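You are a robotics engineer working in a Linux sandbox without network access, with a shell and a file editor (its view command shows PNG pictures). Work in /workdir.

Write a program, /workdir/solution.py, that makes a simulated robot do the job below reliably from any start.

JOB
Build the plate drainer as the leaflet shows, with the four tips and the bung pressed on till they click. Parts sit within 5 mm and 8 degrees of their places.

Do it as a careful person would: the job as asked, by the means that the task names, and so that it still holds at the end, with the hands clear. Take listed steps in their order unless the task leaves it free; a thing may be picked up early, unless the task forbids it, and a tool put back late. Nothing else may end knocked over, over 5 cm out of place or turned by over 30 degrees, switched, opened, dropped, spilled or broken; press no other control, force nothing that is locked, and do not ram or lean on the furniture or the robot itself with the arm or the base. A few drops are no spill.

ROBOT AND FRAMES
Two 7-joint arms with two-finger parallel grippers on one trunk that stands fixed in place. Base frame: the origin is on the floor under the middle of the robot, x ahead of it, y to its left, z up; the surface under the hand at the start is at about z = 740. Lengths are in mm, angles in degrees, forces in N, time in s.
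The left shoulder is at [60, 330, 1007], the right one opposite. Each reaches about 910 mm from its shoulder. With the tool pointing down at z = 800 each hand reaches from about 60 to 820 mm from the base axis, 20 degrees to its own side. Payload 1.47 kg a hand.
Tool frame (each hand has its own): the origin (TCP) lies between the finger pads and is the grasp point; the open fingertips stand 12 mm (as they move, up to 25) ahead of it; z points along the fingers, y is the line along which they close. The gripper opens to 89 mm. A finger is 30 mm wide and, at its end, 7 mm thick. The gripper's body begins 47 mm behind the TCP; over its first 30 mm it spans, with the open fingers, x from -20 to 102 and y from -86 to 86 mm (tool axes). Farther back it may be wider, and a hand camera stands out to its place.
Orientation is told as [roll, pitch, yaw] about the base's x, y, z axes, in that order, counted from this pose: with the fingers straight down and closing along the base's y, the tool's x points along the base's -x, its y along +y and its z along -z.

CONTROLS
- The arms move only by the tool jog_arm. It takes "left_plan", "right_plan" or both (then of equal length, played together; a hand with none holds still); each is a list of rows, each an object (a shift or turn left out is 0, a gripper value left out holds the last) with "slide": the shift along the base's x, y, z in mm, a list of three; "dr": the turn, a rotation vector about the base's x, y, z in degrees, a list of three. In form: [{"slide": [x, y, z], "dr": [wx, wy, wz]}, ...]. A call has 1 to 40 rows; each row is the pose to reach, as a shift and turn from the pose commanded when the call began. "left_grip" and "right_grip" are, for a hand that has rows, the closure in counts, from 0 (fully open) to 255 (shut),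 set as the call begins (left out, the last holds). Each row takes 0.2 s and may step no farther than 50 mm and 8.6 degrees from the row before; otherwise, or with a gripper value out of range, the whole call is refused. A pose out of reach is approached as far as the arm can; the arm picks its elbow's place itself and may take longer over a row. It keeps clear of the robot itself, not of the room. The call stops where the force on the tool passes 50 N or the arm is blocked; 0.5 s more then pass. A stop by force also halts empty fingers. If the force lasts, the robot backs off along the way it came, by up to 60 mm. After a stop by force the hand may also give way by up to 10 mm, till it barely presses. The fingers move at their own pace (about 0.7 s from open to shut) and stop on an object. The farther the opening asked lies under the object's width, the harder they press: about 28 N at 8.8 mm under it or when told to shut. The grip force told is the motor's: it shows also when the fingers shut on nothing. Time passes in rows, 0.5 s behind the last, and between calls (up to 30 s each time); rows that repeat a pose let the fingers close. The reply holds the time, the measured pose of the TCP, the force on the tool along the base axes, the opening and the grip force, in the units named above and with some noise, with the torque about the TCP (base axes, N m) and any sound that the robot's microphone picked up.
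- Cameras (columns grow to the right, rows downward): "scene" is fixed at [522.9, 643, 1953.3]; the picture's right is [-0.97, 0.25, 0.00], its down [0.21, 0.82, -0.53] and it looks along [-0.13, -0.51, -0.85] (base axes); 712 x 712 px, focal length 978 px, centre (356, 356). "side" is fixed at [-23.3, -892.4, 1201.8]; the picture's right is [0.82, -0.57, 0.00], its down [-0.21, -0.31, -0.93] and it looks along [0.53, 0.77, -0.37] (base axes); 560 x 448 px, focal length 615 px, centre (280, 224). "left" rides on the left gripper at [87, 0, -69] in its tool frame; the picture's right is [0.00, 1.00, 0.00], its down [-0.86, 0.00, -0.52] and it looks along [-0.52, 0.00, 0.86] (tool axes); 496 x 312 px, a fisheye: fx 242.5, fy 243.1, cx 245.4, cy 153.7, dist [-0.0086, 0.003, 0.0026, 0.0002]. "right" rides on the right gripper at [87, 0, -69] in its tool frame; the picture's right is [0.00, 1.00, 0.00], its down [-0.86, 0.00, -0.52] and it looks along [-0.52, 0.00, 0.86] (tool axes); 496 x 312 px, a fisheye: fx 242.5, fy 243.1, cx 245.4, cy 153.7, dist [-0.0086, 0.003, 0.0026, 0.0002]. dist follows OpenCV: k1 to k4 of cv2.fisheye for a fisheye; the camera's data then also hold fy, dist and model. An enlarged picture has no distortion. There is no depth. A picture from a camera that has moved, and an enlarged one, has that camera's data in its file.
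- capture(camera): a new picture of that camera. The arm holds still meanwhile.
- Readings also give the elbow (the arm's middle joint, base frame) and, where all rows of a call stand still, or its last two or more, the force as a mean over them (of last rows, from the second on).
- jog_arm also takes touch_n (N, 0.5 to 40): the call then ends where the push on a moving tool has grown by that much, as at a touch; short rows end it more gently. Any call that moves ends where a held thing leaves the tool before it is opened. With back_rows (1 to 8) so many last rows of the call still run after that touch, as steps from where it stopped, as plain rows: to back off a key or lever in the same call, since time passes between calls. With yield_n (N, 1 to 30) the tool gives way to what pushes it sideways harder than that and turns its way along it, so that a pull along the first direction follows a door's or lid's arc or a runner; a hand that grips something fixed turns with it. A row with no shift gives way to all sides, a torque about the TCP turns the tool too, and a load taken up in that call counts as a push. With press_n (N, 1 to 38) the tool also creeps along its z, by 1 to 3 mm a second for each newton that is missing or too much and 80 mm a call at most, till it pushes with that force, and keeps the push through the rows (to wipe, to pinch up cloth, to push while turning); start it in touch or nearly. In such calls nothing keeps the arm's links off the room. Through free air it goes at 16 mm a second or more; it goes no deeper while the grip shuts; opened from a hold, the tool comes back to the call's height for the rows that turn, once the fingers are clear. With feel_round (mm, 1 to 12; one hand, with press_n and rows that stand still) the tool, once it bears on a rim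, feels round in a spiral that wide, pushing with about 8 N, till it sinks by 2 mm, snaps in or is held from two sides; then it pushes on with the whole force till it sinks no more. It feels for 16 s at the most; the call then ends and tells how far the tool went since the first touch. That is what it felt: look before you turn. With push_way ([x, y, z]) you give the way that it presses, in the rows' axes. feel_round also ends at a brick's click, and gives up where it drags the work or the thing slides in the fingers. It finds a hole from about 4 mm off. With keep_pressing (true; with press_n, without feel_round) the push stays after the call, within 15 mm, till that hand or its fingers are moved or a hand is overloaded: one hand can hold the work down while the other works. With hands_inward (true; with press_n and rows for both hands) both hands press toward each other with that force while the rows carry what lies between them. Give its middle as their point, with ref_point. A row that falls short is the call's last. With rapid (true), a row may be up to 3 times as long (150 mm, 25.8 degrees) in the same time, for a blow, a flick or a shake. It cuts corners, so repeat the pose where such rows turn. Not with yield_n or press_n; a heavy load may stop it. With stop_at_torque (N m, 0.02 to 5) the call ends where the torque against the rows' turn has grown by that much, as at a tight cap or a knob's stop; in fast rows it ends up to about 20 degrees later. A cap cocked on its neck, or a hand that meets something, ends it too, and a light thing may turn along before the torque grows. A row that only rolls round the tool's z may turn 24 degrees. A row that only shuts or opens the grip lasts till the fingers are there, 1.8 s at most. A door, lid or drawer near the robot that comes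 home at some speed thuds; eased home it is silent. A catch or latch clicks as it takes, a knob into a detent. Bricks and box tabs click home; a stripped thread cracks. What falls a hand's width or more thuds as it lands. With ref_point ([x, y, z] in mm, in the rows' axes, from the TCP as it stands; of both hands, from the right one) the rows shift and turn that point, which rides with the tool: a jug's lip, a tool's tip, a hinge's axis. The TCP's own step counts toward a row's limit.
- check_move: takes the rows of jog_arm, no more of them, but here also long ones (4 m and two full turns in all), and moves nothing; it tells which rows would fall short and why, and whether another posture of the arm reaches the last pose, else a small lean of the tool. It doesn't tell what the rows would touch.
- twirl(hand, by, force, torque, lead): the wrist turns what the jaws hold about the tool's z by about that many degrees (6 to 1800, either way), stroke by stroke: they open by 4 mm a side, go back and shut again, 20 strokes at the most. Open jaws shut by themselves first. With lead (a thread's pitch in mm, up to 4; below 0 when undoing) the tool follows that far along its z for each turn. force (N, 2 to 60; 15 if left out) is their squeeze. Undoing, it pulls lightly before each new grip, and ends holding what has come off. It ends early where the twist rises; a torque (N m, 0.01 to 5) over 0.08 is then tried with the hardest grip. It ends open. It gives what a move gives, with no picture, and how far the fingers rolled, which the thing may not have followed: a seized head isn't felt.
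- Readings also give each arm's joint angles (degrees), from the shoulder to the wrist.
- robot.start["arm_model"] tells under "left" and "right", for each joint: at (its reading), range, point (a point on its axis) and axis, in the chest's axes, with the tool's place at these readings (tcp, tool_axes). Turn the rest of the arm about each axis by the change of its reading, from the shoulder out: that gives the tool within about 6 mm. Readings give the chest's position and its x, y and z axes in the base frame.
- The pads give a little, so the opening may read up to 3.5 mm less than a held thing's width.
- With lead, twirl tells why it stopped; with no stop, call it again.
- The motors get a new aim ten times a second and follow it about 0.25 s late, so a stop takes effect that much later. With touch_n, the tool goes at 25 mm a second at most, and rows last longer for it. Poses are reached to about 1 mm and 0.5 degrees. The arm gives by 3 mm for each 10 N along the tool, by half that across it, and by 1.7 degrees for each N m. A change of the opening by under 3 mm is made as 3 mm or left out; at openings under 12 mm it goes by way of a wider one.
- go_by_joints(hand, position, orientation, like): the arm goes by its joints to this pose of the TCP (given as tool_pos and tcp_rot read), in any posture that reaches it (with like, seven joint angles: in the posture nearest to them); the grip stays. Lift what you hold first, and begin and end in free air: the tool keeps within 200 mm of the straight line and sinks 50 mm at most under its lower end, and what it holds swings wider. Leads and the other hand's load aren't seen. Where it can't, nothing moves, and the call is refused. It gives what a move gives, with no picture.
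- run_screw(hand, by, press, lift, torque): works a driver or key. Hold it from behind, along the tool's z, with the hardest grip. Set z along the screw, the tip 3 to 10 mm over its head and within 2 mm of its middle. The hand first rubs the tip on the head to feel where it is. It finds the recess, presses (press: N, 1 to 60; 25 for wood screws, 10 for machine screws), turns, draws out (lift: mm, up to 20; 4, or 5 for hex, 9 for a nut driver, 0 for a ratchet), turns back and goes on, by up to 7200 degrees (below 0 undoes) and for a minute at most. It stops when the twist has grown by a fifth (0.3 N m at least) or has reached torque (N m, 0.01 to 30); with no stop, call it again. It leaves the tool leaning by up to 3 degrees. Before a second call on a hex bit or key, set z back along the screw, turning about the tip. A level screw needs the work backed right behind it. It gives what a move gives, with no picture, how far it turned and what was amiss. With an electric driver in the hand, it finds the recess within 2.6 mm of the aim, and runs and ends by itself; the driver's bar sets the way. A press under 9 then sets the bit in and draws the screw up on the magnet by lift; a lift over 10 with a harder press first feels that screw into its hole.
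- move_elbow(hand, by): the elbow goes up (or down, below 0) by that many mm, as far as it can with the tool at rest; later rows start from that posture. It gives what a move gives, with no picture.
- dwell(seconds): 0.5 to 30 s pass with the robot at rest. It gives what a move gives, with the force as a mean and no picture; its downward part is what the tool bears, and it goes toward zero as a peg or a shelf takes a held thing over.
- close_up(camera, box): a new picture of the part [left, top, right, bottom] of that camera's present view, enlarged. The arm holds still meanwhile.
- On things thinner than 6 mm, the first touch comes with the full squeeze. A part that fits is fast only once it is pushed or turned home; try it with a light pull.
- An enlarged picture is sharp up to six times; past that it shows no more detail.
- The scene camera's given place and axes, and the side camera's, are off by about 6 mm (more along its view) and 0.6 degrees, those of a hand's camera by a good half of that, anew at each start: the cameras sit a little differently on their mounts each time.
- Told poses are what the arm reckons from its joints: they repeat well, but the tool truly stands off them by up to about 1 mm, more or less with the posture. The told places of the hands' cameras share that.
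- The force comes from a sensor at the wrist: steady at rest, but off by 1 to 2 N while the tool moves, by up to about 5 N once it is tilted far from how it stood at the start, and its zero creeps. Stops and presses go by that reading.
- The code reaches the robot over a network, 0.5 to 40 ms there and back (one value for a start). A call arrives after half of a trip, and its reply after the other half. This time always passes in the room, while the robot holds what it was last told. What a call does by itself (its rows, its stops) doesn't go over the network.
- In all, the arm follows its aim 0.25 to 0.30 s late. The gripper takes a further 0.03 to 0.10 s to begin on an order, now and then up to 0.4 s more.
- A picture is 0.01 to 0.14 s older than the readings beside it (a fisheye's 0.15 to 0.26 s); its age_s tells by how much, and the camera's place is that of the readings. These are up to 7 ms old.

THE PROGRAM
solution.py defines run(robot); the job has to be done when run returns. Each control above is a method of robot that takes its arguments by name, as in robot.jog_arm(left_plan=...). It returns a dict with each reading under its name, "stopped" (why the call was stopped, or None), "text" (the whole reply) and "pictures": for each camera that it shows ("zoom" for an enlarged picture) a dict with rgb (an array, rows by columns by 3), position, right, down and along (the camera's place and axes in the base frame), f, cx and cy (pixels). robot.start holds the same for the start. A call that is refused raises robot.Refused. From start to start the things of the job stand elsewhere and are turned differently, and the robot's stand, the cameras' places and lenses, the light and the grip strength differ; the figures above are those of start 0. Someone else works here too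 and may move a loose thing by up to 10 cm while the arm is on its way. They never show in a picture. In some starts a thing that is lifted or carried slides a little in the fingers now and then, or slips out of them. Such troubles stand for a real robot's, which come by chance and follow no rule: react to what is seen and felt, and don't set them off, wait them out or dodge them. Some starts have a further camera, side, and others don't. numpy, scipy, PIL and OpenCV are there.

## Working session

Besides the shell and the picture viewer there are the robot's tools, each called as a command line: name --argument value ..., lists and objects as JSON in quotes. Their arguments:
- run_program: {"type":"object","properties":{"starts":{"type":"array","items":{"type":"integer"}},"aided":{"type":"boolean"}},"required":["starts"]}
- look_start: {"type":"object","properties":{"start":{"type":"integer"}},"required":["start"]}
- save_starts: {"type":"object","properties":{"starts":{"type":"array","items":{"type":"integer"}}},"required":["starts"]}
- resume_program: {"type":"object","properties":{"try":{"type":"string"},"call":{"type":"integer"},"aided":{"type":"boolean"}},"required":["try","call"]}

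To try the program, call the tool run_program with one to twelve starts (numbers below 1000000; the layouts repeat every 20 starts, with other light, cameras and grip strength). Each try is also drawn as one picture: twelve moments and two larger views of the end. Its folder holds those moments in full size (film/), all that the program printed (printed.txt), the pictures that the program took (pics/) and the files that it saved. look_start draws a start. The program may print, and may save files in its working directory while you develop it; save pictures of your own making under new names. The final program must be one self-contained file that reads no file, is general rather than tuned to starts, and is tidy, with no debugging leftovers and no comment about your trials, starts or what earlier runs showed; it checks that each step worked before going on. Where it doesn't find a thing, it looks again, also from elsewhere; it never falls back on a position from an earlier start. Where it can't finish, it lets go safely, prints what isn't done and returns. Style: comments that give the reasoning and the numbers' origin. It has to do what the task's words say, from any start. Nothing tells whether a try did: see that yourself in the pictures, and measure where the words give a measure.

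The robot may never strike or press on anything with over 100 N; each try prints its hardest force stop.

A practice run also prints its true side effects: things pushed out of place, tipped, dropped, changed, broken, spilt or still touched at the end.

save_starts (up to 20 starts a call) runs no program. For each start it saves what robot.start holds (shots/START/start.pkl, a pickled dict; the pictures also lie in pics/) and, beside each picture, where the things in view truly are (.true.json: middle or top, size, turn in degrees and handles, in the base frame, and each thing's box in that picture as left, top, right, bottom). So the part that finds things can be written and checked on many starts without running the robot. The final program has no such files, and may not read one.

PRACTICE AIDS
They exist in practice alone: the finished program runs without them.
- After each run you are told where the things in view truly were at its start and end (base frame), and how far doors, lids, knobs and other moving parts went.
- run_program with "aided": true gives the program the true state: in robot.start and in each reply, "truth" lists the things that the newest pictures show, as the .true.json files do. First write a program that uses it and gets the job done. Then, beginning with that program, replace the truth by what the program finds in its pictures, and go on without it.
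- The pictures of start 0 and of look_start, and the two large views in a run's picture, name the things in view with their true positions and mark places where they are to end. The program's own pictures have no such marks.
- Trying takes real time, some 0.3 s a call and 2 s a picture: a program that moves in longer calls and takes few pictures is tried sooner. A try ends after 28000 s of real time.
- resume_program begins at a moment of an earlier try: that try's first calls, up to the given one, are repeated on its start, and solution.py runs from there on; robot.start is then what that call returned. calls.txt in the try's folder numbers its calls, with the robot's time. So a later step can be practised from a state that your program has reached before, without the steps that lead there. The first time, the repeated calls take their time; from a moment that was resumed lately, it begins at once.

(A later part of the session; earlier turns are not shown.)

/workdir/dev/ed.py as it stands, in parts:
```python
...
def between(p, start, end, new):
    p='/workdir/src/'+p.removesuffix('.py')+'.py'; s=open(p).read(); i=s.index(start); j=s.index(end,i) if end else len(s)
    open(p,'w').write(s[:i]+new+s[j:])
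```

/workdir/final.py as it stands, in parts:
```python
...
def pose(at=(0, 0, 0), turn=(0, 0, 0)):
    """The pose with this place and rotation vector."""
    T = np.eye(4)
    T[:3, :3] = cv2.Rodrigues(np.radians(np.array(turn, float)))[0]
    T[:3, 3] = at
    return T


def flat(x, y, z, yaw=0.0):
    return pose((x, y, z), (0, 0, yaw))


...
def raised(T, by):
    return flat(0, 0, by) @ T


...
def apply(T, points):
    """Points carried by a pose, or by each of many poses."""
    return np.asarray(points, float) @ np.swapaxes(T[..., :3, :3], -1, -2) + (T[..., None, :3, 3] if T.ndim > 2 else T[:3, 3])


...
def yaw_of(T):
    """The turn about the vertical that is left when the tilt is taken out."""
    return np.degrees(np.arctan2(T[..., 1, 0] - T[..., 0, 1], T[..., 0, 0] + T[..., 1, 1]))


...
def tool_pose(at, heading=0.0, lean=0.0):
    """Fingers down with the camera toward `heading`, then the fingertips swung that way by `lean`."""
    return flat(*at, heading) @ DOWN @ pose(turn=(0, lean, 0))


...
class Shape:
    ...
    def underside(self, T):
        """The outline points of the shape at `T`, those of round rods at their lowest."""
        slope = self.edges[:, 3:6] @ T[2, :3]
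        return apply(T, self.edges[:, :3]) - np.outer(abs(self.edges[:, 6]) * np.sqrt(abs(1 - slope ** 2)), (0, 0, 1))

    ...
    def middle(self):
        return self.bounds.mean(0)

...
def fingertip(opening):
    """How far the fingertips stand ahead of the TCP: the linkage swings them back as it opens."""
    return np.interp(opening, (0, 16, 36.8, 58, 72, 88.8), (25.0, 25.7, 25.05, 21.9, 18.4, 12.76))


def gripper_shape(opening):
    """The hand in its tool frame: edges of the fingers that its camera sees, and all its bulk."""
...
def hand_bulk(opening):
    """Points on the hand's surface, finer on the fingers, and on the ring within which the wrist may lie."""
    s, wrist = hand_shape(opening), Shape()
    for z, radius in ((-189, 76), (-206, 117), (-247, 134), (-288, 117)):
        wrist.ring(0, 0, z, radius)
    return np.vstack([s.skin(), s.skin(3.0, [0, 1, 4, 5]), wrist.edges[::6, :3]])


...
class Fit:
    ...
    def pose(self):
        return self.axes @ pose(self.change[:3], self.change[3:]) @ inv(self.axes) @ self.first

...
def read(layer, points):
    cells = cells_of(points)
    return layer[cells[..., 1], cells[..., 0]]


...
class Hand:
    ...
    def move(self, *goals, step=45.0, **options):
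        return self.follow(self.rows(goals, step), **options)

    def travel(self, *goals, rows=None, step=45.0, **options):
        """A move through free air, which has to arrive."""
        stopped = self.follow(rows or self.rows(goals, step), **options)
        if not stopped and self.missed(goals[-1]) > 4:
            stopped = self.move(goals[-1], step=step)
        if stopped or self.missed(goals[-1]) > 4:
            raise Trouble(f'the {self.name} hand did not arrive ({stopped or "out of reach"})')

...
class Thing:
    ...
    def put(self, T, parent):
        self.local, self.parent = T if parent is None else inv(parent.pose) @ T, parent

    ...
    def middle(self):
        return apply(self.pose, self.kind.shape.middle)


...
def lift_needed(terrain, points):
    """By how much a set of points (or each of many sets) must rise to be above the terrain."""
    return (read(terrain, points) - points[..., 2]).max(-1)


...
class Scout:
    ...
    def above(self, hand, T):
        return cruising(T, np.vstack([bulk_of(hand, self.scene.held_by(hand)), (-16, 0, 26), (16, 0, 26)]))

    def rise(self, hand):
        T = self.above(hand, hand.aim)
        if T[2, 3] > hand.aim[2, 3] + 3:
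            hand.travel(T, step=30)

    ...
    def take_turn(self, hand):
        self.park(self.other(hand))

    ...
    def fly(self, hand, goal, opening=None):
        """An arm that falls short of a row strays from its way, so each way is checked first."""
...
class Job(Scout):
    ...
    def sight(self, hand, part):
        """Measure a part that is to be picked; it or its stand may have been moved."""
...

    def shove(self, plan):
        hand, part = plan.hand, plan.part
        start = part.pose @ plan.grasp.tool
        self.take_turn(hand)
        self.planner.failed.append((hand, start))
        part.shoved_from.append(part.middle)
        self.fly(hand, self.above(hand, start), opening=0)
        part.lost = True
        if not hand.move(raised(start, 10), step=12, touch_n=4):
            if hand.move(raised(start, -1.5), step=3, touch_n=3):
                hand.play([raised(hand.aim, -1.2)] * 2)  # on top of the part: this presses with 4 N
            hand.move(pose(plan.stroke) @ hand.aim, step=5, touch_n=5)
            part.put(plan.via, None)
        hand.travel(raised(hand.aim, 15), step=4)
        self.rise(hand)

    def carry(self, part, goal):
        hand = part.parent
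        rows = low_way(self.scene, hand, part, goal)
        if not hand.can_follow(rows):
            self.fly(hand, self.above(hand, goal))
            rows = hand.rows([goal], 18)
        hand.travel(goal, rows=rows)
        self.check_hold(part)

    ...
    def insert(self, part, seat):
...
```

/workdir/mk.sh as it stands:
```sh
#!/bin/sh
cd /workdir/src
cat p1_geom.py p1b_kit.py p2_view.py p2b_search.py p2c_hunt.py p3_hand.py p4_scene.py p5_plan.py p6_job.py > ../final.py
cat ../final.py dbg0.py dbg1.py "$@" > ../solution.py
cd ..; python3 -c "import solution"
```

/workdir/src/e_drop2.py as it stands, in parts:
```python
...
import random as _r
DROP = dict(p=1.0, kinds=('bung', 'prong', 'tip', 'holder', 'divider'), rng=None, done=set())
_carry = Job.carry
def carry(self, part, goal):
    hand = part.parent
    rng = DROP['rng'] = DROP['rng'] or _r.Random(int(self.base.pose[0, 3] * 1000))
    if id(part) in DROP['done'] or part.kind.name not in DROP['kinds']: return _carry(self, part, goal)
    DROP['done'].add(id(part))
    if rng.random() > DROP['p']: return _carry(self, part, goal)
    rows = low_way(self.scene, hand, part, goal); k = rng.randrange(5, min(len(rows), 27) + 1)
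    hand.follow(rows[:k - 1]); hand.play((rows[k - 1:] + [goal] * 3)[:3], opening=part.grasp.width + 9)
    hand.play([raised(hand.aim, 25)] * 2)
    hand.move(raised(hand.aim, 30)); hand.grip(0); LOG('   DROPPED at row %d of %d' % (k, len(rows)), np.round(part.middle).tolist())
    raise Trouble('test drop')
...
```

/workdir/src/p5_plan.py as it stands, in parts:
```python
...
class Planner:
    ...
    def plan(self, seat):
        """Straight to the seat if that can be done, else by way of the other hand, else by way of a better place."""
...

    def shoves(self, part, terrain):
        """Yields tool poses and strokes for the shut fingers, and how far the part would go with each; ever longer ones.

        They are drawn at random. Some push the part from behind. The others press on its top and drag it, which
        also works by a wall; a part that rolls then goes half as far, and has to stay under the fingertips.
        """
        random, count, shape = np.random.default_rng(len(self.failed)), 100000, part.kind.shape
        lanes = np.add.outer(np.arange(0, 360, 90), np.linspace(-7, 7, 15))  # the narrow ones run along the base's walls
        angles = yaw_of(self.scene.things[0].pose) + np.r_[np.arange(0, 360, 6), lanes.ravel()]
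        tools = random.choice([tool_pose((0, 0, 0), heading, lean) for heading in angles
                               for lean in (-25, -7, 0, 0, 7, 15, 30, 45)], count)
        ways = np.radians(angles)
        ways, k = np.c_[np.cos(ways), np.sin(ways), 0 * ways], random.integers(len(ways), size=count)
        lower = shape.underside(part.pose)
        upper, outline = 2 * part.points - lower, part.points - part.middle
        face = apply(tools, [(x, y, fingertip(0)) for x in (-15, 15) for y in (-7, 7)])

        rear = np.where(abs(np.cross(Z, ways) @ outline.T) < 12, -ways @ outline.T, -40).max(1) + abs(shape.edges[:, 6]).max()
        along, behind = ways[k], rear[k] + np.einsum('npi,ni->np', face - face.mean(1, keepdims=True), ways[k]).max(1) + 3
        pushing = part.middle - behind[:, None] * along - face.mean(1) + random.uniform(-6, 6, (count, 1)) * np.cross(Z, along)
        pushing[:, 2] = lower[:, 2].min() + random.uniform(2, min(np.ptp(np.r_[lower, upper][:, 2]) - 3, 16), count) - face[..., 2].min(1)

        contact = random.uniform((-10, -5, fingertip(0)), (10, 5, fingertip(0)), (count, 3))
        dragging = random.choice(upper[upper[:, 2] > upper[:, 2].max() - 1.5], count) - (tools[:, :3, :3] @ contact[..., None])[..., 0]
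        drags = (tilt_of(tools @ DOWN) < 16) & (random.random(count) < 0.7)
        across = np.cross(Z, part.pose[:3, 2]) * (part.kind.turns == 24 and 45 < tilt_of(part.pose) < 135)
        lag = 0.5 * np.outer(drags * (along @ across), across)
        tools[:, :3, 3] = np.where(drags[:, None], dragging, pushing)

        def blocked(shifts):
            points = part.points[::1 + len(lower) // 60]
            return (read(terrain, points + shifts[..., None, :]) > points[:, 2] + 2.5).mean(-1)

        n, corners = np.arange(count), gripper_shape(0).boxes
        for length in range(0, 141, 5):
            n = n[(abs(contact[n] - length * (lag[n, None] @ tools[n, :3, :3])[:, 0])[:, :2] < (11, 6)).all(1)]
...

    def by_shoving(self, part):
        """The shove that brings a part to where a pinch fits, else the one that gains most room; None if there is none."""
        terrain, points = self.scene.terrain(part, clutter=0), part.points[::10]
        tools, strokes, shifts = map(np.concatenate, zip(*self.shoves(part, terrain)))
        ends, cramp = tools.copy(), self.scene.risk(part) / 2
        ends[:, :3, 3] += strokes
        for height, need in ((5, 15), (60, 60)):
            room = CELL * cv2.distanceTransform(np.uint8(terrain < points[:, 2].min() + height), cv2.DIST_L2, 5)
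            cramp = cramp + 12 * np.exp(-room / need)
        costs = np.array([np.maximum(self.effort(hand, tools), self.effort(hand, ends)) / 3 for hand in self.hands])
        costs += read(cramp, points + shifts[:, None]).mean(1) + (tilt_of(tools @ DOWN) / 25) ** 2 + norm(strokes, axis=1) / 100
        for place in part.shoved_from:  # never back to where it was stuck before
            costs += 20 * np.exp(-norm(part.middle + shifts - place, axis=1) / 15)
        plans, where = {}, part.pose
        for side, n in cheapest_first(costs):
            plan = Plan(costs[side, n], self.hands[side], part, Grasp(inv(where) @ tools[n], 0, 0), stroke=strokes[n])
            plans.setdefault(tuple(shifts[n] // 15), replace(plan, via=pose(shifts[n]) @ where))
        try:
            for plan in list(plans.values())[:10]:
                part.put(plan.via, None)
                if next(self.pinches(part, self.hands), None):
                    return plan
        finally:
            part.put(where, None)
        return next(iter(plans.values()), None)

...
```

```bash
cd /workdir && n=$(grep -n "DROPPED" runs/025_start13/log.txt | tail -1 | cut -d: -f1); sed -n "$n,\$p" runs/025_start13/log.txt | grep -v "^   [lr] t\|look v" | cut -c1-230 | head -50; ls runs/025_start13/film | tail -4
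```

```text
   DROPPED at row 17 of 20 [533.0, -110.0, 956.0]
!! TROUBLE in insert test drop
PRINT Trying again: test drop.
== locate divider t=2440
   snap 65
   guesses [('0.35', [409, -50, 800]), ('0.35', [408, -60, 798]), ('0.34', [408, -42, 793]), ('0.32', [405, -4, 771]), ('0.32', [405, -17, 774]), ('0.32', [407, -28, 795])]
     fallen divider [392, 393, 394, 395] sup 0.33 n 543 [408.5, -51.2, 793.6] tilt 161
     fallen divider [392, 393, 394, 395] sup 0.41 n 662 [408.6, -60.4, 795.1] tilt 174
     fallen divider [392, 393, 394, 395] sup 0.26 n 666 [407.7, -38.0, 786.9] tilt 172
     fallen divider [392, 393, 394, 395] sup 0.41 n 557 [405.9, -3.3, 772.2] tilt 97
     fallen divider [392, 393, 394, 395] sup 0.44 n 644 [405.9, -16.8, 773.4] tilt 95
     fallen divider [392, 393, 394, 395] sup 0.40 n 624 [408.5, -26.5, 794.3] tilt 8
     fallen divider [392, 393, 394, 395] sup 0.31 n 204 [526.3, -114.1, 955.4] tilt 7
     fallen divider [392, 393, 394, 395] sup 0.18 n 508 [536.8, -112.9, 810.9] tilt 5
     fallen divider [396, 397, 398] sup 0.33 n 675 [406.5, -17.7, 769.8] tilt 90
     fallen divider [396, 397, 398] sup 0.44 n 675 [407.9, -17.6, 767.2] tilt 90
     fallen divider [399, 400, 401] sup 0.30 n 698 [411.9, -61.1, 795.5] tilt 170
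     fallen divider [399, 400, 401] sup 0.30 n 698 [411.9, -60.7, 795.5] tilt 170
   guesses [('0.29', [413, 60, 761]), ('0.29', [411, 50, 762]), ('0.28', [572, -313, 784]), ('0.27', [443, 57, 818]), ('0.27', [415, 94, 764]), ('0.27', [446, 4, 854])]
     fallen divider [402, 403, 404, 405, 406] sup 0.32 n 653 [412.1, 63.6, 760.9] tilt 91
     fallen divider [402, 403, 404, 405, 406] sup 0.35 n 699 [412.2, 50.0, 761.2] tilt 91
     fallen divider [402, 403, 404, 405, 406] sup 0.12 n 655 [569.1, -311.7, 783.4] tilt 88
     fallen divider [402, 403, 404, 405, 406] sup 0.14 n 516 [443.6, 54.7, 816.7] tilt 70
     fallen divider [402, 403, 404, 405, 406] sup 0.27 n 554 [412.1, 95.0, 761.1] tilt 91
     fallen divider [402, 403, 404, 405, 406] sup 0.23 n 734 [440.9, 3.8, 854.0] tilt 63
     fallen divider [402, 403, 404, 405, 406] sup 0.27 n 240 [534.4, -108.3, 952.4] tilt 3
     fallen divider [402, 403, 404, 405, 406] sup 0.25 n 470 [529.0, -111.3, 800.1] tilt 3
   guesses [('0.32', [402, -148, 765]), ('0.32', [630, -21, 788]), ('0.32', [402, -127, 763]), ('0.32', [401, -174, 789]), ('0.31', [401, -137, 765]), ('0.31', [626, -32, 790])]
     fallen divider [407, 408, 409, 410] sup 0.48 n 767 [401.5, -146.5, 762.4] tilt 90
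     fallen divider [407, 408, 409, 410] sup 0.52 n 532 [635.1, -20.2, 780.3] tilt 93
     fallen divider [407, 408, 409, 410] sup 0.46 n 712 [401.5, -126.7, 762.3] tilt 90
     fallen divider [407, 408, 409, 410] sup 0.47 n 857 [401.3, -175.0, 788.7] tilt 2
     fallen divider [407, 408, 409, 410] sup 0.44 n 657 [401.3, -137.0, 768.2] tilt 90
     fallen divider [407, 408, 409, 410] sup 0.43 n 603 [634.4, -33.2, 783.3] tilt 89
     fallen divider [407, 408, 409, 410] sup 0.24 n 122 [537.4, -107.4, 953.7] tilt 4
     fallen divider [407, 408, 409, 410] sup 0.10 n 512 [612.0, -291.1, 792.2] tilt 2
     fallen divider [407, 408, 409, 410] sup 0.41 n 328 [540.0, -109.1, 803.1] tilt 3
     fallen divider [411, 412, 413] sup 0.25 n 547 [642.4, -18.6, 775.9] tilt 94
     fallen divider [411, 412, 413] sup 0.23 n 462 [643.2, -17.9, 773.6] tilt 92
     fallen divider [414, 415, 416] sup 0.33 n 297 [536.5, -107.7, 805.1] tilt 3
     fallen divider [414, 415, 416] sup 0.33 n 295 [536.2, -107.4, 805.3] tilt 3
     fallen divider [417, 418, 419] sup 0.37 n 670 [404.9, -144.7, 764.4] tilt 89
     fallen divider [417, 418, 419] sup 0.39 n 673 [405.9, -144.7, 764.5] tilt 90
   guesses [('0.35', [420, 204, 758]), ('0.35', [676, -176, 767]), ('0.34', [679, -188, 766]), ('0.34', [681, -156, 766]), ('0.33', [639, -159, 780]), ('0.33', [640, -189, 780])]
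     fallen divider [420, 421, 422, 423] sup 0.56 n 538 [419.2, 202.2, 758.4] tilt 92
     fallen divider [420, 421, 422, 423] sup 0.11 n 455 [676.5, -177.5, 765.2] tilt 87
     fallen divider [420, 421, 422, 423] sup 0.23 n 462 [673.0, -189.2, 761.1] tilt 97
     fallen divider [420, 421, 422, 423] sup 0.34 n 510 [678.1, -155.7, 765.9] tilt 90
     fallen divider [420, 421, 422, 423] sup 0.42 n 486 [636.2, -159.6, 776.8] tilt 88
     fallen divider [420, 421, 422, 423] sup 0.40 n 466 [633.4, -191.6, 776.6] tilt 80
08_1506s.png
09_1859s.png
10_2292s.png
11_2746s.png
```

View /workdir/runs/025_start13/film.png

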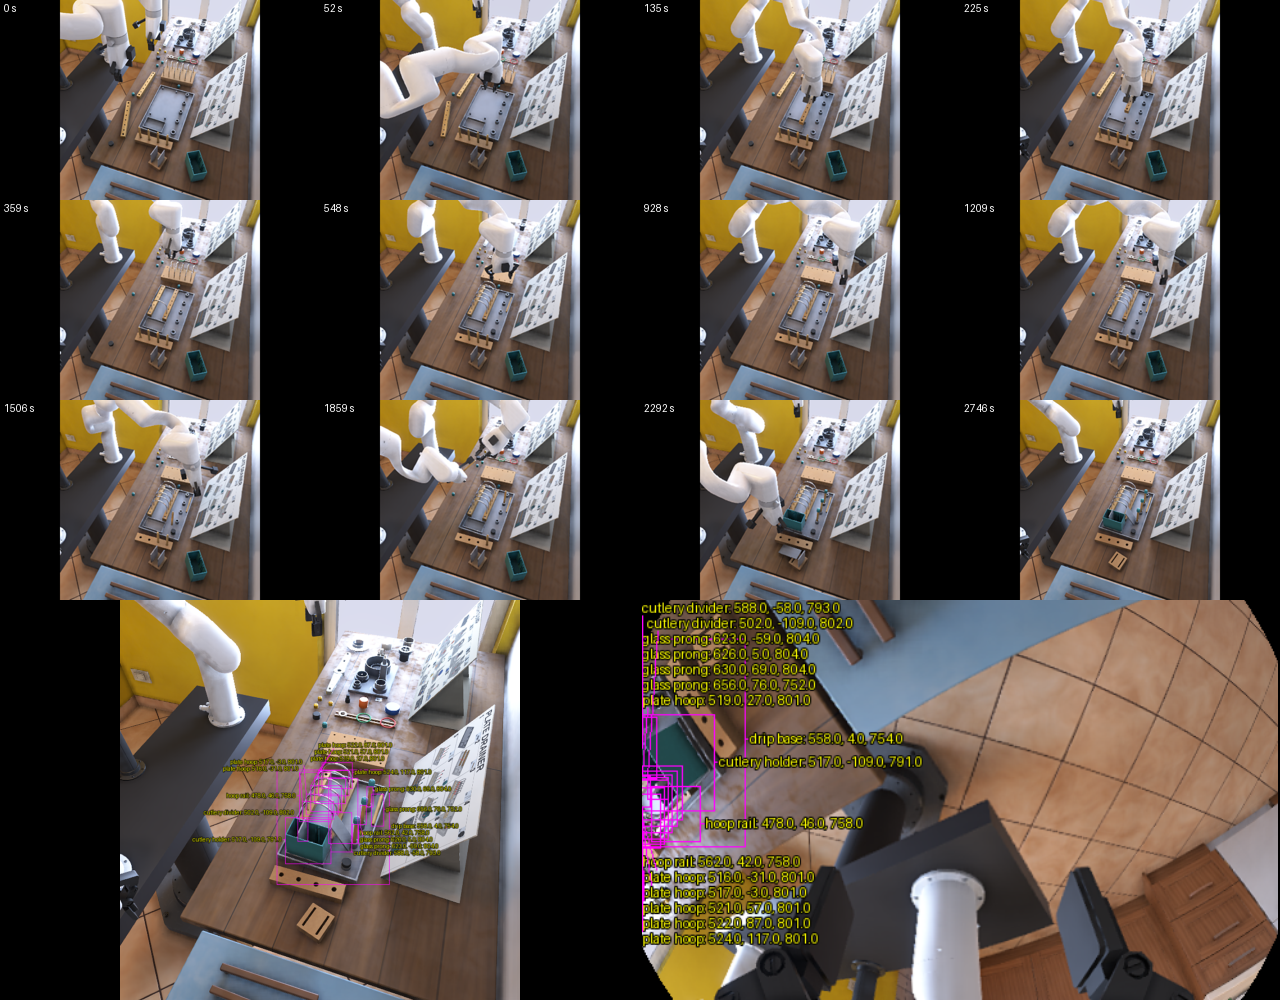

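```bash
cd /workdir && cat > tmp/edit.py <<'E'
import sys; sys.path.insert(0,'dev')
from ed import *
between('p5_plan','    def shoves(self, part, terrain):','    def by_shoving(self, part):',
'''    def shoves(self, part, terrain):
        """Yields tool poses behind a part, drawn at random, and ever longer strokes with which the shut fingers can push it."""
        random, count = np.random.default_rng(len(self.failed)), 50000
        lanes = np.add.outer(np.arange(0, 360, 90), np.linspace(-7, 7, 15))  # the narrow ones run along the base's walls
        angles = yaw_of(self.scene.things[0].pose) + np.r_[np.arange(0, 360, 6), lanes.ravel()]
        tools = random.choice([tool_pose((0, 0, 0), heading, lean) for heading in angles
                               for lean in (-25, -7, 0, 0, 7, 15, 30, 45)], count)
        ways, k = np.array([flat(0, 0, 0, angle)[:3, 0] for angle in angles]), random.integers(len(angles), size=count)
        outline, bottom = part.points - part.middle, part.kind.shape.underside(part.pose)[:, 2].min()
        rear = np.where(abs(np.cross(Z, ways) @ outline.T) < 12, -ways @ outline.T, -40).max(1) + abs(part.kind.shape.edges[:, 6]).max()
        along, face = ways[k], apply(tools, [(x, y, fingertip(0)) for x in (-15, 15) for y in (-7, 7)])
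        behind = rear[k] + np.einsum('npi,ni->np', face - face.mean(1, keepdims=True), along).max(1) + 3
        tools[:, :3, 3] = part.middle - behind[:, None] * along - face.mean(1) + random.uniform(-6, 6, (count, 1)) * np.cross(Z, along)
        tools[:, 2, 3] = bottom + np.clip(random.uniform(0.3, 1.6, count) * (part.middle[2] - bottom), 2, 16) - face[..., 2].min(1)

        def blocked(shifts):
            points = part.points[::1 + len(outline) // 60]
            return (read(terrain, points + shifts[..., None, :]) > points[:, 2] + 2.5).mean(-1)

        n, corners = np.arange(count), gripper_shape(0).boxes
        for length in range(0, 141, 5):
            for bulk, most in ((corners[[0, 4]], 20000), (corners, 6000), (hand_bulk(0)[::5], 1500)):
                n = n[lift_needed(terrain, apply(tools[n], bulk.reshape(-1, 3)) + length * along[n, None]) < 0][:most]
            n = n[blocked(length * along[n]) <= blocked(0 * X) + 0.03]
            if length in (15, 25, 40, 70, 100, 140):
                yield tools[n], length * along[n], (length - 3) * along[n]

''')
between('p6_job','    def shove(self, plan):','    def carry(self, part, goal):',
'''    def shove(self, plan):
        hand, part = plan.hand, plan.part
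        start = part.pose @ plan.grasp.tool
        self.take_turn(hand)
        self.planner.failed.append((hand, start))
        self.fly(hand, self.above(hand, start), opening=0)
        self.sight(hand, part)
        part.shoved_from.append(part.middle)
        part.lost = True
        if not hand.move(raised(start, 10), step=12, touch_n=4) and not hand.move(start, step=3, touch_n=3):
            hand.move(pose(plan.stroke) @ hand.aim, step=5, touch_n=4)  # the base would slide at 5 N
            part.put(plan.via, None)
        hand.travel(raised(hand.aim, 15), step=4)
        self.rise(hand)

''')
E
cat dev/ed.py; python3 tmp/edit.py && ./mk.sh && sed -n '/def shoves/,/def side_view/p' src/p5_plan.py | tail -32; python3 tmp/y3.py | cut -c1-130
```

```text
def edit(p, *pairs):
    p='/workdir/src/'+p.removesuffix('.py')+'.py'; s=open(p).read()
    for a,b in pairs:
        assert s.count(a)==1,(a,s.count(a)); s=s.replace(a,b)
    open(p,'w').write(s)
def between(p, start, end, new):
    p='/workdir/src/'+p.removesuffix('.py')+'.py'; s=open(p).read(); i=s.index(start); j=s.index(end,i) if end else len(s)
    open(p,'w').write(s[:i]+new+s[j:])
                n = n[lift_needed(terrain, apply(tools[n], bulk.reshape(-1, 3)) + length * along[n, None]) < 0][:most]
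            n = n[blocked(length * along[n]) <= blocked(0 * X) + 0.03]
            if length in (15, 25, 40, 70, 100, 140):
                yield tools[n], length * along[n], (length - 3) * along[n]

    def by_shoving(self, part):
        """The shove that brings a part to where a pinch fits, else the one that gains most room; None if there is none."""
        terrain, points = self.scene.terrain(part, clutter=0), part.points[::10]
        tools, strokes, shifts = map(np.concatenate, zip(*self.shoves(part, terrain)))
        ends, cramp = tools.copy(), self.scene.risk(part) / 2
        ends[:, :3, 3] += strokes
        for height, need in ((5, 15), (60, 60)):
            room = CELL * cv2.distanceTransform(np.uint8(terrain < points[:, 2].min() + height), cv2.DIST_L2, 5)
            cramp = cramp + 12 * np.exp(-room / need)
        costs = np.array([np.maximum(self.effort(hand, tools), self.effort(hand, ends)) / 3 for hand in self.hands])
        costs += read(cramp, points + shifts[:, None]).mean(1) + (tilt_of(tools @ DOWN) / 25) ** 2 + norm(strokes, axis=1) / 100
        for place in part.shoved_from:  # never back to where it was stuck before
            costs += 20 * np.exp(-norm(part.middle + shifts - place, axis=1) / 15)
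        plans, where = {}, part.pose
        for side, n in cheapest_first(costs):
            plan = Plan(costs[side, n], self.hands[side], part, Grasp(inv(where) @ tools[n], 0, 0), stroke=strokes[n])
            plans.setdefault(tuple(shifts[n] // 15), replace(plan, via=pose(shifts[n]) @ where))
        try:
            for plan in list(plans.values())[:10]:
                part.put(plan.via, None)
                if next(self.pinches(part, self.hands), None):
                    return plan
        finally:
            part.put(where, None)
        return next(iter(plans.values()), None)

    def side_view(self, hand, part):
023_start1 29 tip [434. 212. 748.] 91.40446382618943
   right at [-174.   -7.    8.] hd 96 lean 15 cost 13.0 SHOVE [-15.  -0.   0.] -> [-12.  -0.   0.] 3.0s
   left at [-174.  -19.    7.] hd 91 lean 0 cost 17.2 SHOVE [-15.   0.   0.] -> [-12.   0.   0.] 2.8s
   ** no hand can get at the tip
  FAILED
023_start1 38 tip [490.   8. 756.] 1.4237664904834995
   left at [29. 53. 15.] hd -1 lean 0 cost 11.0 SHOVE [-15.   1.   0.] -> [-12.   1.   0.] 4.1s
   left at [28. 41. 15.] hd 91 lean 0 cost 21.3 SD 2.9s
   right at [-65. 151.   8.] hd 151 lean 12 cost 3.1 direct 0.4s
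  done
023_start11 31 tip [ 378. -160.  755.] 89.78992290363584
   left at [-84.  85.  15.] hd 87 lean 25 cost 13.4 SHOVE [ 35. -19.   0.] -> [ 32. -18.   0.] 3.1s
   left at [-99.  51.  15.] hd 93 lean 5 cost 29.9 HO 1.9s
  done
023_start1 53 holder [ 438. -154.  790.] 52.910073519478736
   right at [193.   3.  49.] hd -2 lean 53 cost 5.6 direct 0.5s
  done
```

```bash
cd /workdir && (OMP_NUM_THREADS=1 python3 tmp/x1.py 'range(30)' hoop rail bung > tmp/mc1.txt 2>&1 &) ; OMP_NUM_THREADS=1 timeout 570 python3 tmp/x1.py 'range(30)' prong divider holder > tmp/mc2.txt 2>&1; cut -c1-30 tmp/mc1.txt tmp/mc2.txt; grep -oh "#[0-9]* [^|]*\*\*[^|]*" tmp/mc1.txt tmp/mc2.txt
```

```text
hoop 30/30 #0 l0H(12) 2s | #1 
rail 30/30 #0 l0H(8) 3s | #1 l
bung 29/30 #0 r0H(16) 3s | #1 
prong 30/30 #0 SH70/67:0>r5H(1
divider 30/30 #0 SH100/97:7>r7
#12 SH25/22:30>SH15/12:25>SH25/22:25>SH15/12:45>SH15/12:45>**no hand can [ 472. -345.  752.] pinches 0 19s 
```

```bash
cd /workdir && cat src/e_drop.py | head -5; sed "s/DROP = dict(p=1.0, kinds=('bung', 'prong', 'tip', 'holder', 'divider')/DROP = dict(p=0.5, kinds=('rail', 'hoop', 'tip')/; s/int(self.base.pose\[0, 3\] \* 1000)/int(self.base.pose[0, 3] * 1000) + 7/" src/e_drop2.py > src/e_drop3.py; ./mk.sh e_drop3.py; grep -c "p=0.5" solution.py
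```

```text
# deliberate drops for development
import random as _r
DROP = dict(p=0.3, kinds=None, armed=None, rng=None, done=set())
_carry = Job.carry
def carry(self, part, goal):
1
```

run_program --starts '[0,3,5,6,7,11]'

```text
start 0: the program ran to its end; ended at 1397 s after 1048 calls; force stops 0; side effects: none; picture: runs/026_start0/film.png
truly, at the start (base frame, mm): drip base middle [445.0, -97.0, 754.0], turned -85.0 degrees; hoop rail middle [281.0, 15.0, 751.0], turned -87.0 degrees; hoop rail middle [266.0, -236.0, 751.0], turned 107.0 degrees; plate hoop middle [333.0, 203.0, 798.0], turned -5.0 degrees; plate hoop middle [366.0, 201.0, 798.0], turned -5.0 degrees; plate hoop middle [400.0, 198.0, 798.0], turned -5.0 degrees; plate hoop middle [434.0, 195.0, 798.0], turned -5.0 degrees; plate hoop middle [468.0, 192.0, 798.0], turned -5.0 degrees; plate hoop middle [502.0, 190.0, 798.0], turned -5.0 degrees; glass prong middle [387.0, -320.0, 801.0], turned -88.0 degrees; glass prong middle [431.0, -319.0, 801.0], turned -88.0 degrees; glass prong middle [474.0, -317.0, 801.0], turned -88.0 degrees; glass prong middle [518.0, -316.0, 801.0], turned -88.0 degrees; cutlery holder middle [628.0, -349.0, 784.0], turned -64.0 degrees; cutlery divider middle [447.0, -400.0, 795.0], turned -93.0 degrees; cutlery divider middle [483.0, -402.0, 795.0], turned -93.0 degrees
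truly, at the end (base frame, mm): drip base middle [445.0, -97.0, 754.0], turned -85.0 degrees; hoop rail middle [445.0, -58.0, 758.0], turned -85.0 degrees; hoop rail middle [361.0, -65.0, 758.0], turned 95.0 degrees; plate hoop middle [404.0, -77.0, 801.0], turned -85.0 degrees; plate hoop middle [402.0, -45.0, 801.0], turned 95.0 degrees; plate hoop middle [397.0, 13.0, 801.0], turned 95.0 degrees; plate hoop middle [399.0, -17.0, 801.0], turned 95.0 degrees; plate hoop middle [406.0, -107.0, 801.0], turned 95.0 degrees; plate hoop middle [409.0, -139.0, 801.0], turned -85.0 degrees; glass prong middle [518.0, -151.0, 804.0], turned -70.0 degrees; glass prong middle [513.0, -87.0, 804.0], turned -55.0 degrees; glass prong middle [508.0, -24.0, 804.0], turned -55.0 degrees; glass prong middle [502.0, 40.0, 804.0], turned -56.0 degrees; cutlery holder middle [418.0, -215.0, 791.0], turned -86.0 degrees; cutlery divider middle [404.0, -217.0, 802.0], turned 95.0 degrees; cutlery divider middle [433.0, -215.0, 802.0], turned -85.0 degrees
The plate drainer is built.

start 3: the program ran to its end; ended at 3895 s after 2750 calls; force stops 0; side effects: sump nut was pushed out of place; picture: runs/026_start3/film.png
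truly, at the start (base frame, mm): drip base middle [521.0, -76.0, 754.0], turned -92.0 degrees; hoop rail middle [320.0, 47.0, 751.0], turned -91.0 degrees; hoop rail middle [371.0, -199.0, 751.0], turned 93.0 degrees; plate hoop middle [400.0, 179.0, 798.0], turned 0.0 degrees; plate hoop middle [434.0, 179.0, 798.0], turned 0.0 degrees; plate hoop middle [468.0, 180.0, 798.0], turned 0.0 degrees; plate hoop middle [502.0, 180.0, 798.0], turned 0.0 degrees; plate hoop middle [536.0, 180.0, 798.0], turned 0.0 degrees; plate hoop middle [570.0, 180.0, 798.0], turned 0.0 degrees; glass prong middle [448.0, -285.0, 801.0], turned -96.0 degrees; glass prong middle [491.0, -290.0, 801.0], turned -96.0 degrees; glass prong middle [535.0, -295.0, 801.0], turned -96.0 degrees; glass prong middle [579.0, -300.0, 801.0], turned -96.0 degrees; cutlery holder middle [555.0, -378.0, 784.0], turned -95.0 degrees; cutlery divider middle [429.0, -396.0, 795.0], turned -99.0 degrees; cutlery divider middle [465.0, -402.0, 795.0], turned -99.0 degrees
truly, at the end (base frame, mm): drip base middle [521.0, -76.0, 754.0], turned -92.0 degrees; hoop rail middle [441.0, -35.0, 758.0], turned -92.0 degrees; hoop rail middle [525.0, -38.0, 758.0], turned -92.0 degrees; plate hoop middle [480.0, -113.0, 801.0], turned -92.0 degrees; plate hoop middle [481.0, -81.0, 801.0], turned -92.0 degrees; plate hoop middle [474.0, 76.0, 761.0], turned 86.0 degrees; plate hoop middle [483.0, -23.0, 801.0], turned -92.0 degrees; plate hoop middle [485.0, 7.0, 801.0], turned 88.0 degrees; plate hoop middle [486.0, 39.0, 801.0], turned 88.0 degrees; glass prong middle [586.0, -138.0, 804.0], turned -92.0 degrees; glass prong middle [589.0, -74.0, 804.0], turned -77.0 degrees; glass prong middle [592.0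, -10.0, 804.0], turned -77.0 degrees; glass prong middle [594.0, 54.0, 804.0], turned -92.0 degrees; cutlery holder middle [481.0, -191.0, 791.0], turned -92.0 degrees; cutlery divider middle [496.0, -192.0, 802.0], turned 88.0 degrees; cutlery divider middle [466.0, -191.0, 802.0], turned 88.0 degrees
SKIP hoop the hoop is nowhere to be seen
SKIP bung the fingers did not shut on the bung
SKIP tip no hand can get at the tip
The plate drainer is built.

start 5: the program ran to its end; ended at 2033 s after 1423 calls; force stops 0; side effects: none; picture: runs/026_start5/film.png
truly, at the start (base frame, mm): drip base middle [610.0, -20.0, 754.0], turned -79.0 degrees; hoop rail middle [436.0, 87.0, 751.0], turned -89.0 degrees; hoop rail middle [393.0, -202.0, 751.0], turned -76.0 degrees; plate hoop middle [508.0, 230.0, 798.0], turned 0.0 degrees; plate hoop middle [542.0, 230.0, 798.0], turned 0.0 degrees; plate hoop middle [576.0, 230.0, 798.0], turned 0.0 degrees; plate hoop middle [610.0, 230.0, 798.0], turned 0.0 degrees; plate hoop middle [644.0, 230.0, 798.0], turned 0.0 degrees; plate hoop middle [678.0, 230.0, 798.0], turned 0.0 degrees; glass prong middle [528.0, -244.0, 801.0], turned -86.0 degrees; glass prong middle [572.0, -241.0, 801.0], turned -86.0 degrees; glass prong middle [616.0, -238.0, 801.0], turned -86.0 degrees; glass prong middle [660.0, -235.0, 801.0], turned -86.0 degrees; cutlery holder middle [659.0, -352.0, 784.0], turned 177.0 degrees; cutlery divider middle [488.0, -351.0, 795.0], turned -70.0 degrees; cutlery divider middle [522.0, -339.0, 795.0], turned -70.0 degrees
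truly, at the end (base frame, mm): drip base middle [604.0, -29.0, 754.0], turned -77.0 degrees; hoop rail middle [516.0, -10.0, 758.0], turned -77.0 degrees; hoop rail middle [598.0, 8.0, 758.0], turned -77.0 degrees; plate hoop middle [573.0, -72.0, 801.0], turned 103.0 degrees; plate hoop middle [567.0, -45.0, 801.0], turned 103.0 degrees; plate hoop middle [560.0, -17.0, 801.0], turned 103.0 degrees; plate hoop middle [554.0, 13.0, 801.0], turned 103.0 degrees; plate hoop middle [547.0, 41.0, 801.0], turned 103.0 degrees; plate hoop middle [540.0, 73.0, 801.0], turned 103.0 degrees; glass prong middle [655.0, 52.0, 804.0], turned -17.0 degrees; glass prong middle [669.0, -10.0, 804.0], turned -17.0 degrees; glass prong middle [684.0, -72.0, 804.0], turned -18.0 degrees; glass prong middle [641.0, 115.0, 804.0], turned -33.0 degrees; cutlery holder middle [594.0, -150.0, 791.0], turned 103.0 degrees; cutlery divider middle [580.0, -153.0, 802.0], turned 103.0 degrees; cutlery divider middle [609.0, -146.0, 802.0], turned 103.0 degrees
The plate drainer is built.

start 6: the program ran to its end; ended at 832 s after 643 calls; force stops 0; side effects: none; picture: runs/026_start6/film.png
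truly, at the start (base frame, mm): drip base middle [467.0, -6.0, 754.0], turned -92.0 degrees; hoop rail middle [323.0, 86.0, 751.0], turned -88.0 degrees; hoop rail middle [314.0, -157.0, 751.0], turned -84.0 degrees; plate hoop middle [408.0, 230.0, 798.0], turned 0.0 degrees; plate hoop middle [442.0, 230.0, 798.0], turned 0.0 degrees; plate hoop middle [476.0, 230.0, 798.0], turned 0.0 degrees; plate hoop middle [510.0, 230.0, 798.0], turned 0.0 degrees; plate hoop middle [544.0, 230.0, 798.0], turned 0.0 degrees; plate hoop middle [578.0, 230.0, 798.0], turned 0.0 degrees; glass prong middle [518.0, -207.0, 801.0], turned -93.0 degrees; glass prong middle [562.0, -209.0, 801.0], turned -93.0 degrees; glass prong middle [606.0, -212.0, 801.0], turned -93.0 degrees; glass prong middle [650.0, -214.0, 801.0], turned -93.0 degrees; cutlery holder middle [618.0, -345.0, 784.0], turned 86.0 degrees; cutlery divider middle [456.0, -336.0, 795.0], turned -56.0 degrees; cutlery divider middle [486.0, -316.0, 795.0], turned -56.0 degrees
truly, at the end (base frame, mm): drip base middle [467.0, -6.0, 754.0], turned -92.0 degrees; hoop rail middle [386.0, 35.0, 758.0], turned -92.0 degrees; hoop rail middle [470.0, 32.0, 758.0], turned -92.0 degrees; plate hoop middle [431.0, 109.0, 801.0], turned 88.0 degrees; plate hoop middle [430.0, 79.0, 801.0], turned -92.0 degrees; plate hoop middle [429.0, 49.0, 801.0], turned 88.0 degrees; plate hoop middle [428.0, 17.0, 801.0], turned 88.0 degrees; plate hoop middle [426.0, -11.0, 801.0], turned 88.0 degrees; plate hoop middle [426.0, -39.0, 801.0], turned 88.0 degrees; glass prong middle [532.0, -68.0, 804.0], turned -78.0 degrees; glass prong middle [535.0, -5.0, 804.0], turned -77.0 degrees; glass prong middle [537.0, 60.0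, 804.0], turned -62.0 degrees; glass prong middle [540.0, 124.0, 804.0], turned -17.0 degrees; cutlery holder middle [426.0, -121.0, 791.0], turned 88.0 degrees; cutlery divider middle [411.0, -120.0, 802.0], turned 88.0 degrees; cutlery divider middle [441.0, -121.0, 802.0], turned 87.0 degrees
The plate drainer is built.

start 7: the program ran to its end; ended at 2180 s after 1579 calls; force stops 0; side effects: none; picture: runs/026_start7/film.png
truly, at the start (base frame, mm): drip base middle [446.0, 122.0, 754.0], turned -94.0 degrees; hoop rail middle [288.0, 229.0, 751.0], turned -83.0 degrees; hoop rail middle [272.0, -11.0, 751.0], turned -99.0 degrees; plate hoop middle [389.0, 394.0, 798.0], turned 2.0 degrees; plate hoop middle [423.0, 395.0, 798.0], turned 2.0 degrees; plate hoop middle [457.0, 397.0, 798.0], turned 2.0 degrees; plate hoop middle [491.0, 398.0, 798.0], turned 2.0 degrees; plate hoop middle [525.0, 400.0, 798.0], turned 2.0 degrees; plate hoop middle [559.0, 401.0, 798.0], turned 2.0 degrees; glass prong middle [402.0, -96.0, 801.0], turned -92.0 degrees; glass prong middle [446.0, -97.0, 801.0], turned -92.0 degrees; glass prong middle [490.0, -99.0, 801.0], turned -92.0 degrees; glass prong middle [534.0, -101.0, 801.0], turned -92.0 degrees; cutlery holder middle [539.0, -193.0, 784.0], turned -113.0 degrees; cutlery divider middle [313.0, -193.0, 795.0], turned -71.0 degrees; cutlery divider middle [347.0, -182.0, 795.0], turned -71.0 degrees
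truly, at the end (base frame, mm): drip base middle [446.0, 122.0, 754.0], turned -94.0 degrees; hoop rail middle [451.0, 160.0, 758.0], turned -94.0 degrees; hoop rail middle [367.0, 166.0, 758.0], turned -94.0 degrees; plate hoop middle [414.0, 238.0, 801.0], turned -94.0 degrees; plate hoop middle [412.0, 206.0, 801.0], turned -94.0 degrees; plate hoop middle [410.0, 178.0, 801.0], turned -94.0 degrees; plate hoop middle [408.0, 150.0, 801.0], turned -94.0 degrees; plate hoop middle [406.0, 118.0, 801.0], turned -94.0 degrees; plate hoop middle [404.0, 88.0, 801.0], turned -94.0 degrees; glass prong middle [523.0, 249.0, 804.0], turned -63.0 degrees; glass prong middle [518.0, 185.0, 804.0], turned -79.0 degrees; glass prong middle [514.0, 122.0, 804.0], turned -79.0 degrees; glass prong middle [510.0, 58.0, 804.0], turned -79.0 degrees; cutlery holder middle [402.0, 9.0, 791.0], turned -94.0 degrees; cutlery divider middle [417.0, 8.0, 802.0], turned -94.0 degrees; cutlery divider middle [387.0, 9.0, 802.0], turned -94.0 degrees
SKIP tip no hand can get at the tip
The plate drainer is built.

start 11: the program ran to its end; ended at 2537 s after 1647 calls; force stops 2, the hardest at 52 N; side effects: sump jet1 was pushed out of place; sump jet0 was pushed out of place; picture: runs/026_start11/film.png
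truly, at the start (base frame, mm): drip base middle [469.0, -84.0, 754.0], turned 85.0 degrees; hoop rail middle [308.0, 24.0, 751.0], turned 88.0 degrees; hoop rail middle [318.0, -232.0, 751.0], turned -88.0 degrees; plate hoop middle [438.0, 174.0, 798.0], turned -3.0 degrees; plate hoop middle [472.0, 172.0, 798.0], turned -3.0 degrees; plate hoop middle [506.0, 170.0, 798.0], turned -3.0 degrees; plate hoop middle [540.0, 168.0, 798.0], turned -3.0 degrees; plate hoop middle [574.0, 166.0, 798.0], turned -3.0 degrees; plate hoop middle [608.0, 165.0, 798.0], turned -3.0 degrees; glass prong middle [456.0, -300.0, 801.0], turned -89.0 degrees; glass prong middle [500.0, -299.0, 801.0], turned -89.0 degrees; glass prong middle [544.0, -298.0, 801.0], turned -89.0 degrees; glass prong middle [588.0, -297.0, 801.0], turned -89.0 degrees; cutlery holder middle [558.0, -421.0, 784.0], turned -168.0 degrees; cutlery divider middle [380.0, -405.0, 795.0], turned -94.0 degrees; cutlery divider middle [416.0, -407.0, 795.0], turned -94.0 degrees
truly, at the end (base frame, mm): drip base middle [470.0, -96.0, 754.0], turned 84.0 degrees; hoop rail middle [547.0, -143.0, 758.0], turned 84.0 degrees; hoop rail middle [463.0, -133.0, 758.0], turned -96.0 degrees; plate hoop middle [497.0, -214.0, 801.0], turned -96.0 degrees; plate hoop middle [500.0, -185.0, 801.0], turned -96.0 degrees; plate hoop middle [504.0, -155.0, 801.0], turned 84.0 degrees; plate hoop middle [507.0, -125.0, 801.0], turned 84.0 degrees; plate hoop middle [510.0, -95.0, 801.0], turned 84.0 degrees; plate hoop middle [513.0, -65.0, 801.0], turned 84.0 degrees; glass prong middle [388.0, -219.0, 804.0], turned -65.0 degrees; glass prong middle [596.0, 294.0, 745.0], turned -128.0 degrees; glass prong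 middle [402.0, -92.0, 804.0], turned -50.0 degrees; glass prong middle [408.0, -28.0, 804.0], turned -52.0 degrees; cutlery holder middle [558.0, -421.0, 784.0], turned -168.0 degrees; cutlery divider middle [380.0, -405.0, 795.0], turned -94.0 degrees; cutlery divider middle [416.0, -407.0, 795.0], turned -94.0 degrees
SKIP tip the tip could not be put in
SKIP prong the left hand keeps running into something
Stopped: the left hand keeps running into something. Not put in: 1 x prong, 3 x tip, 1 x holder, 2 x divider
```

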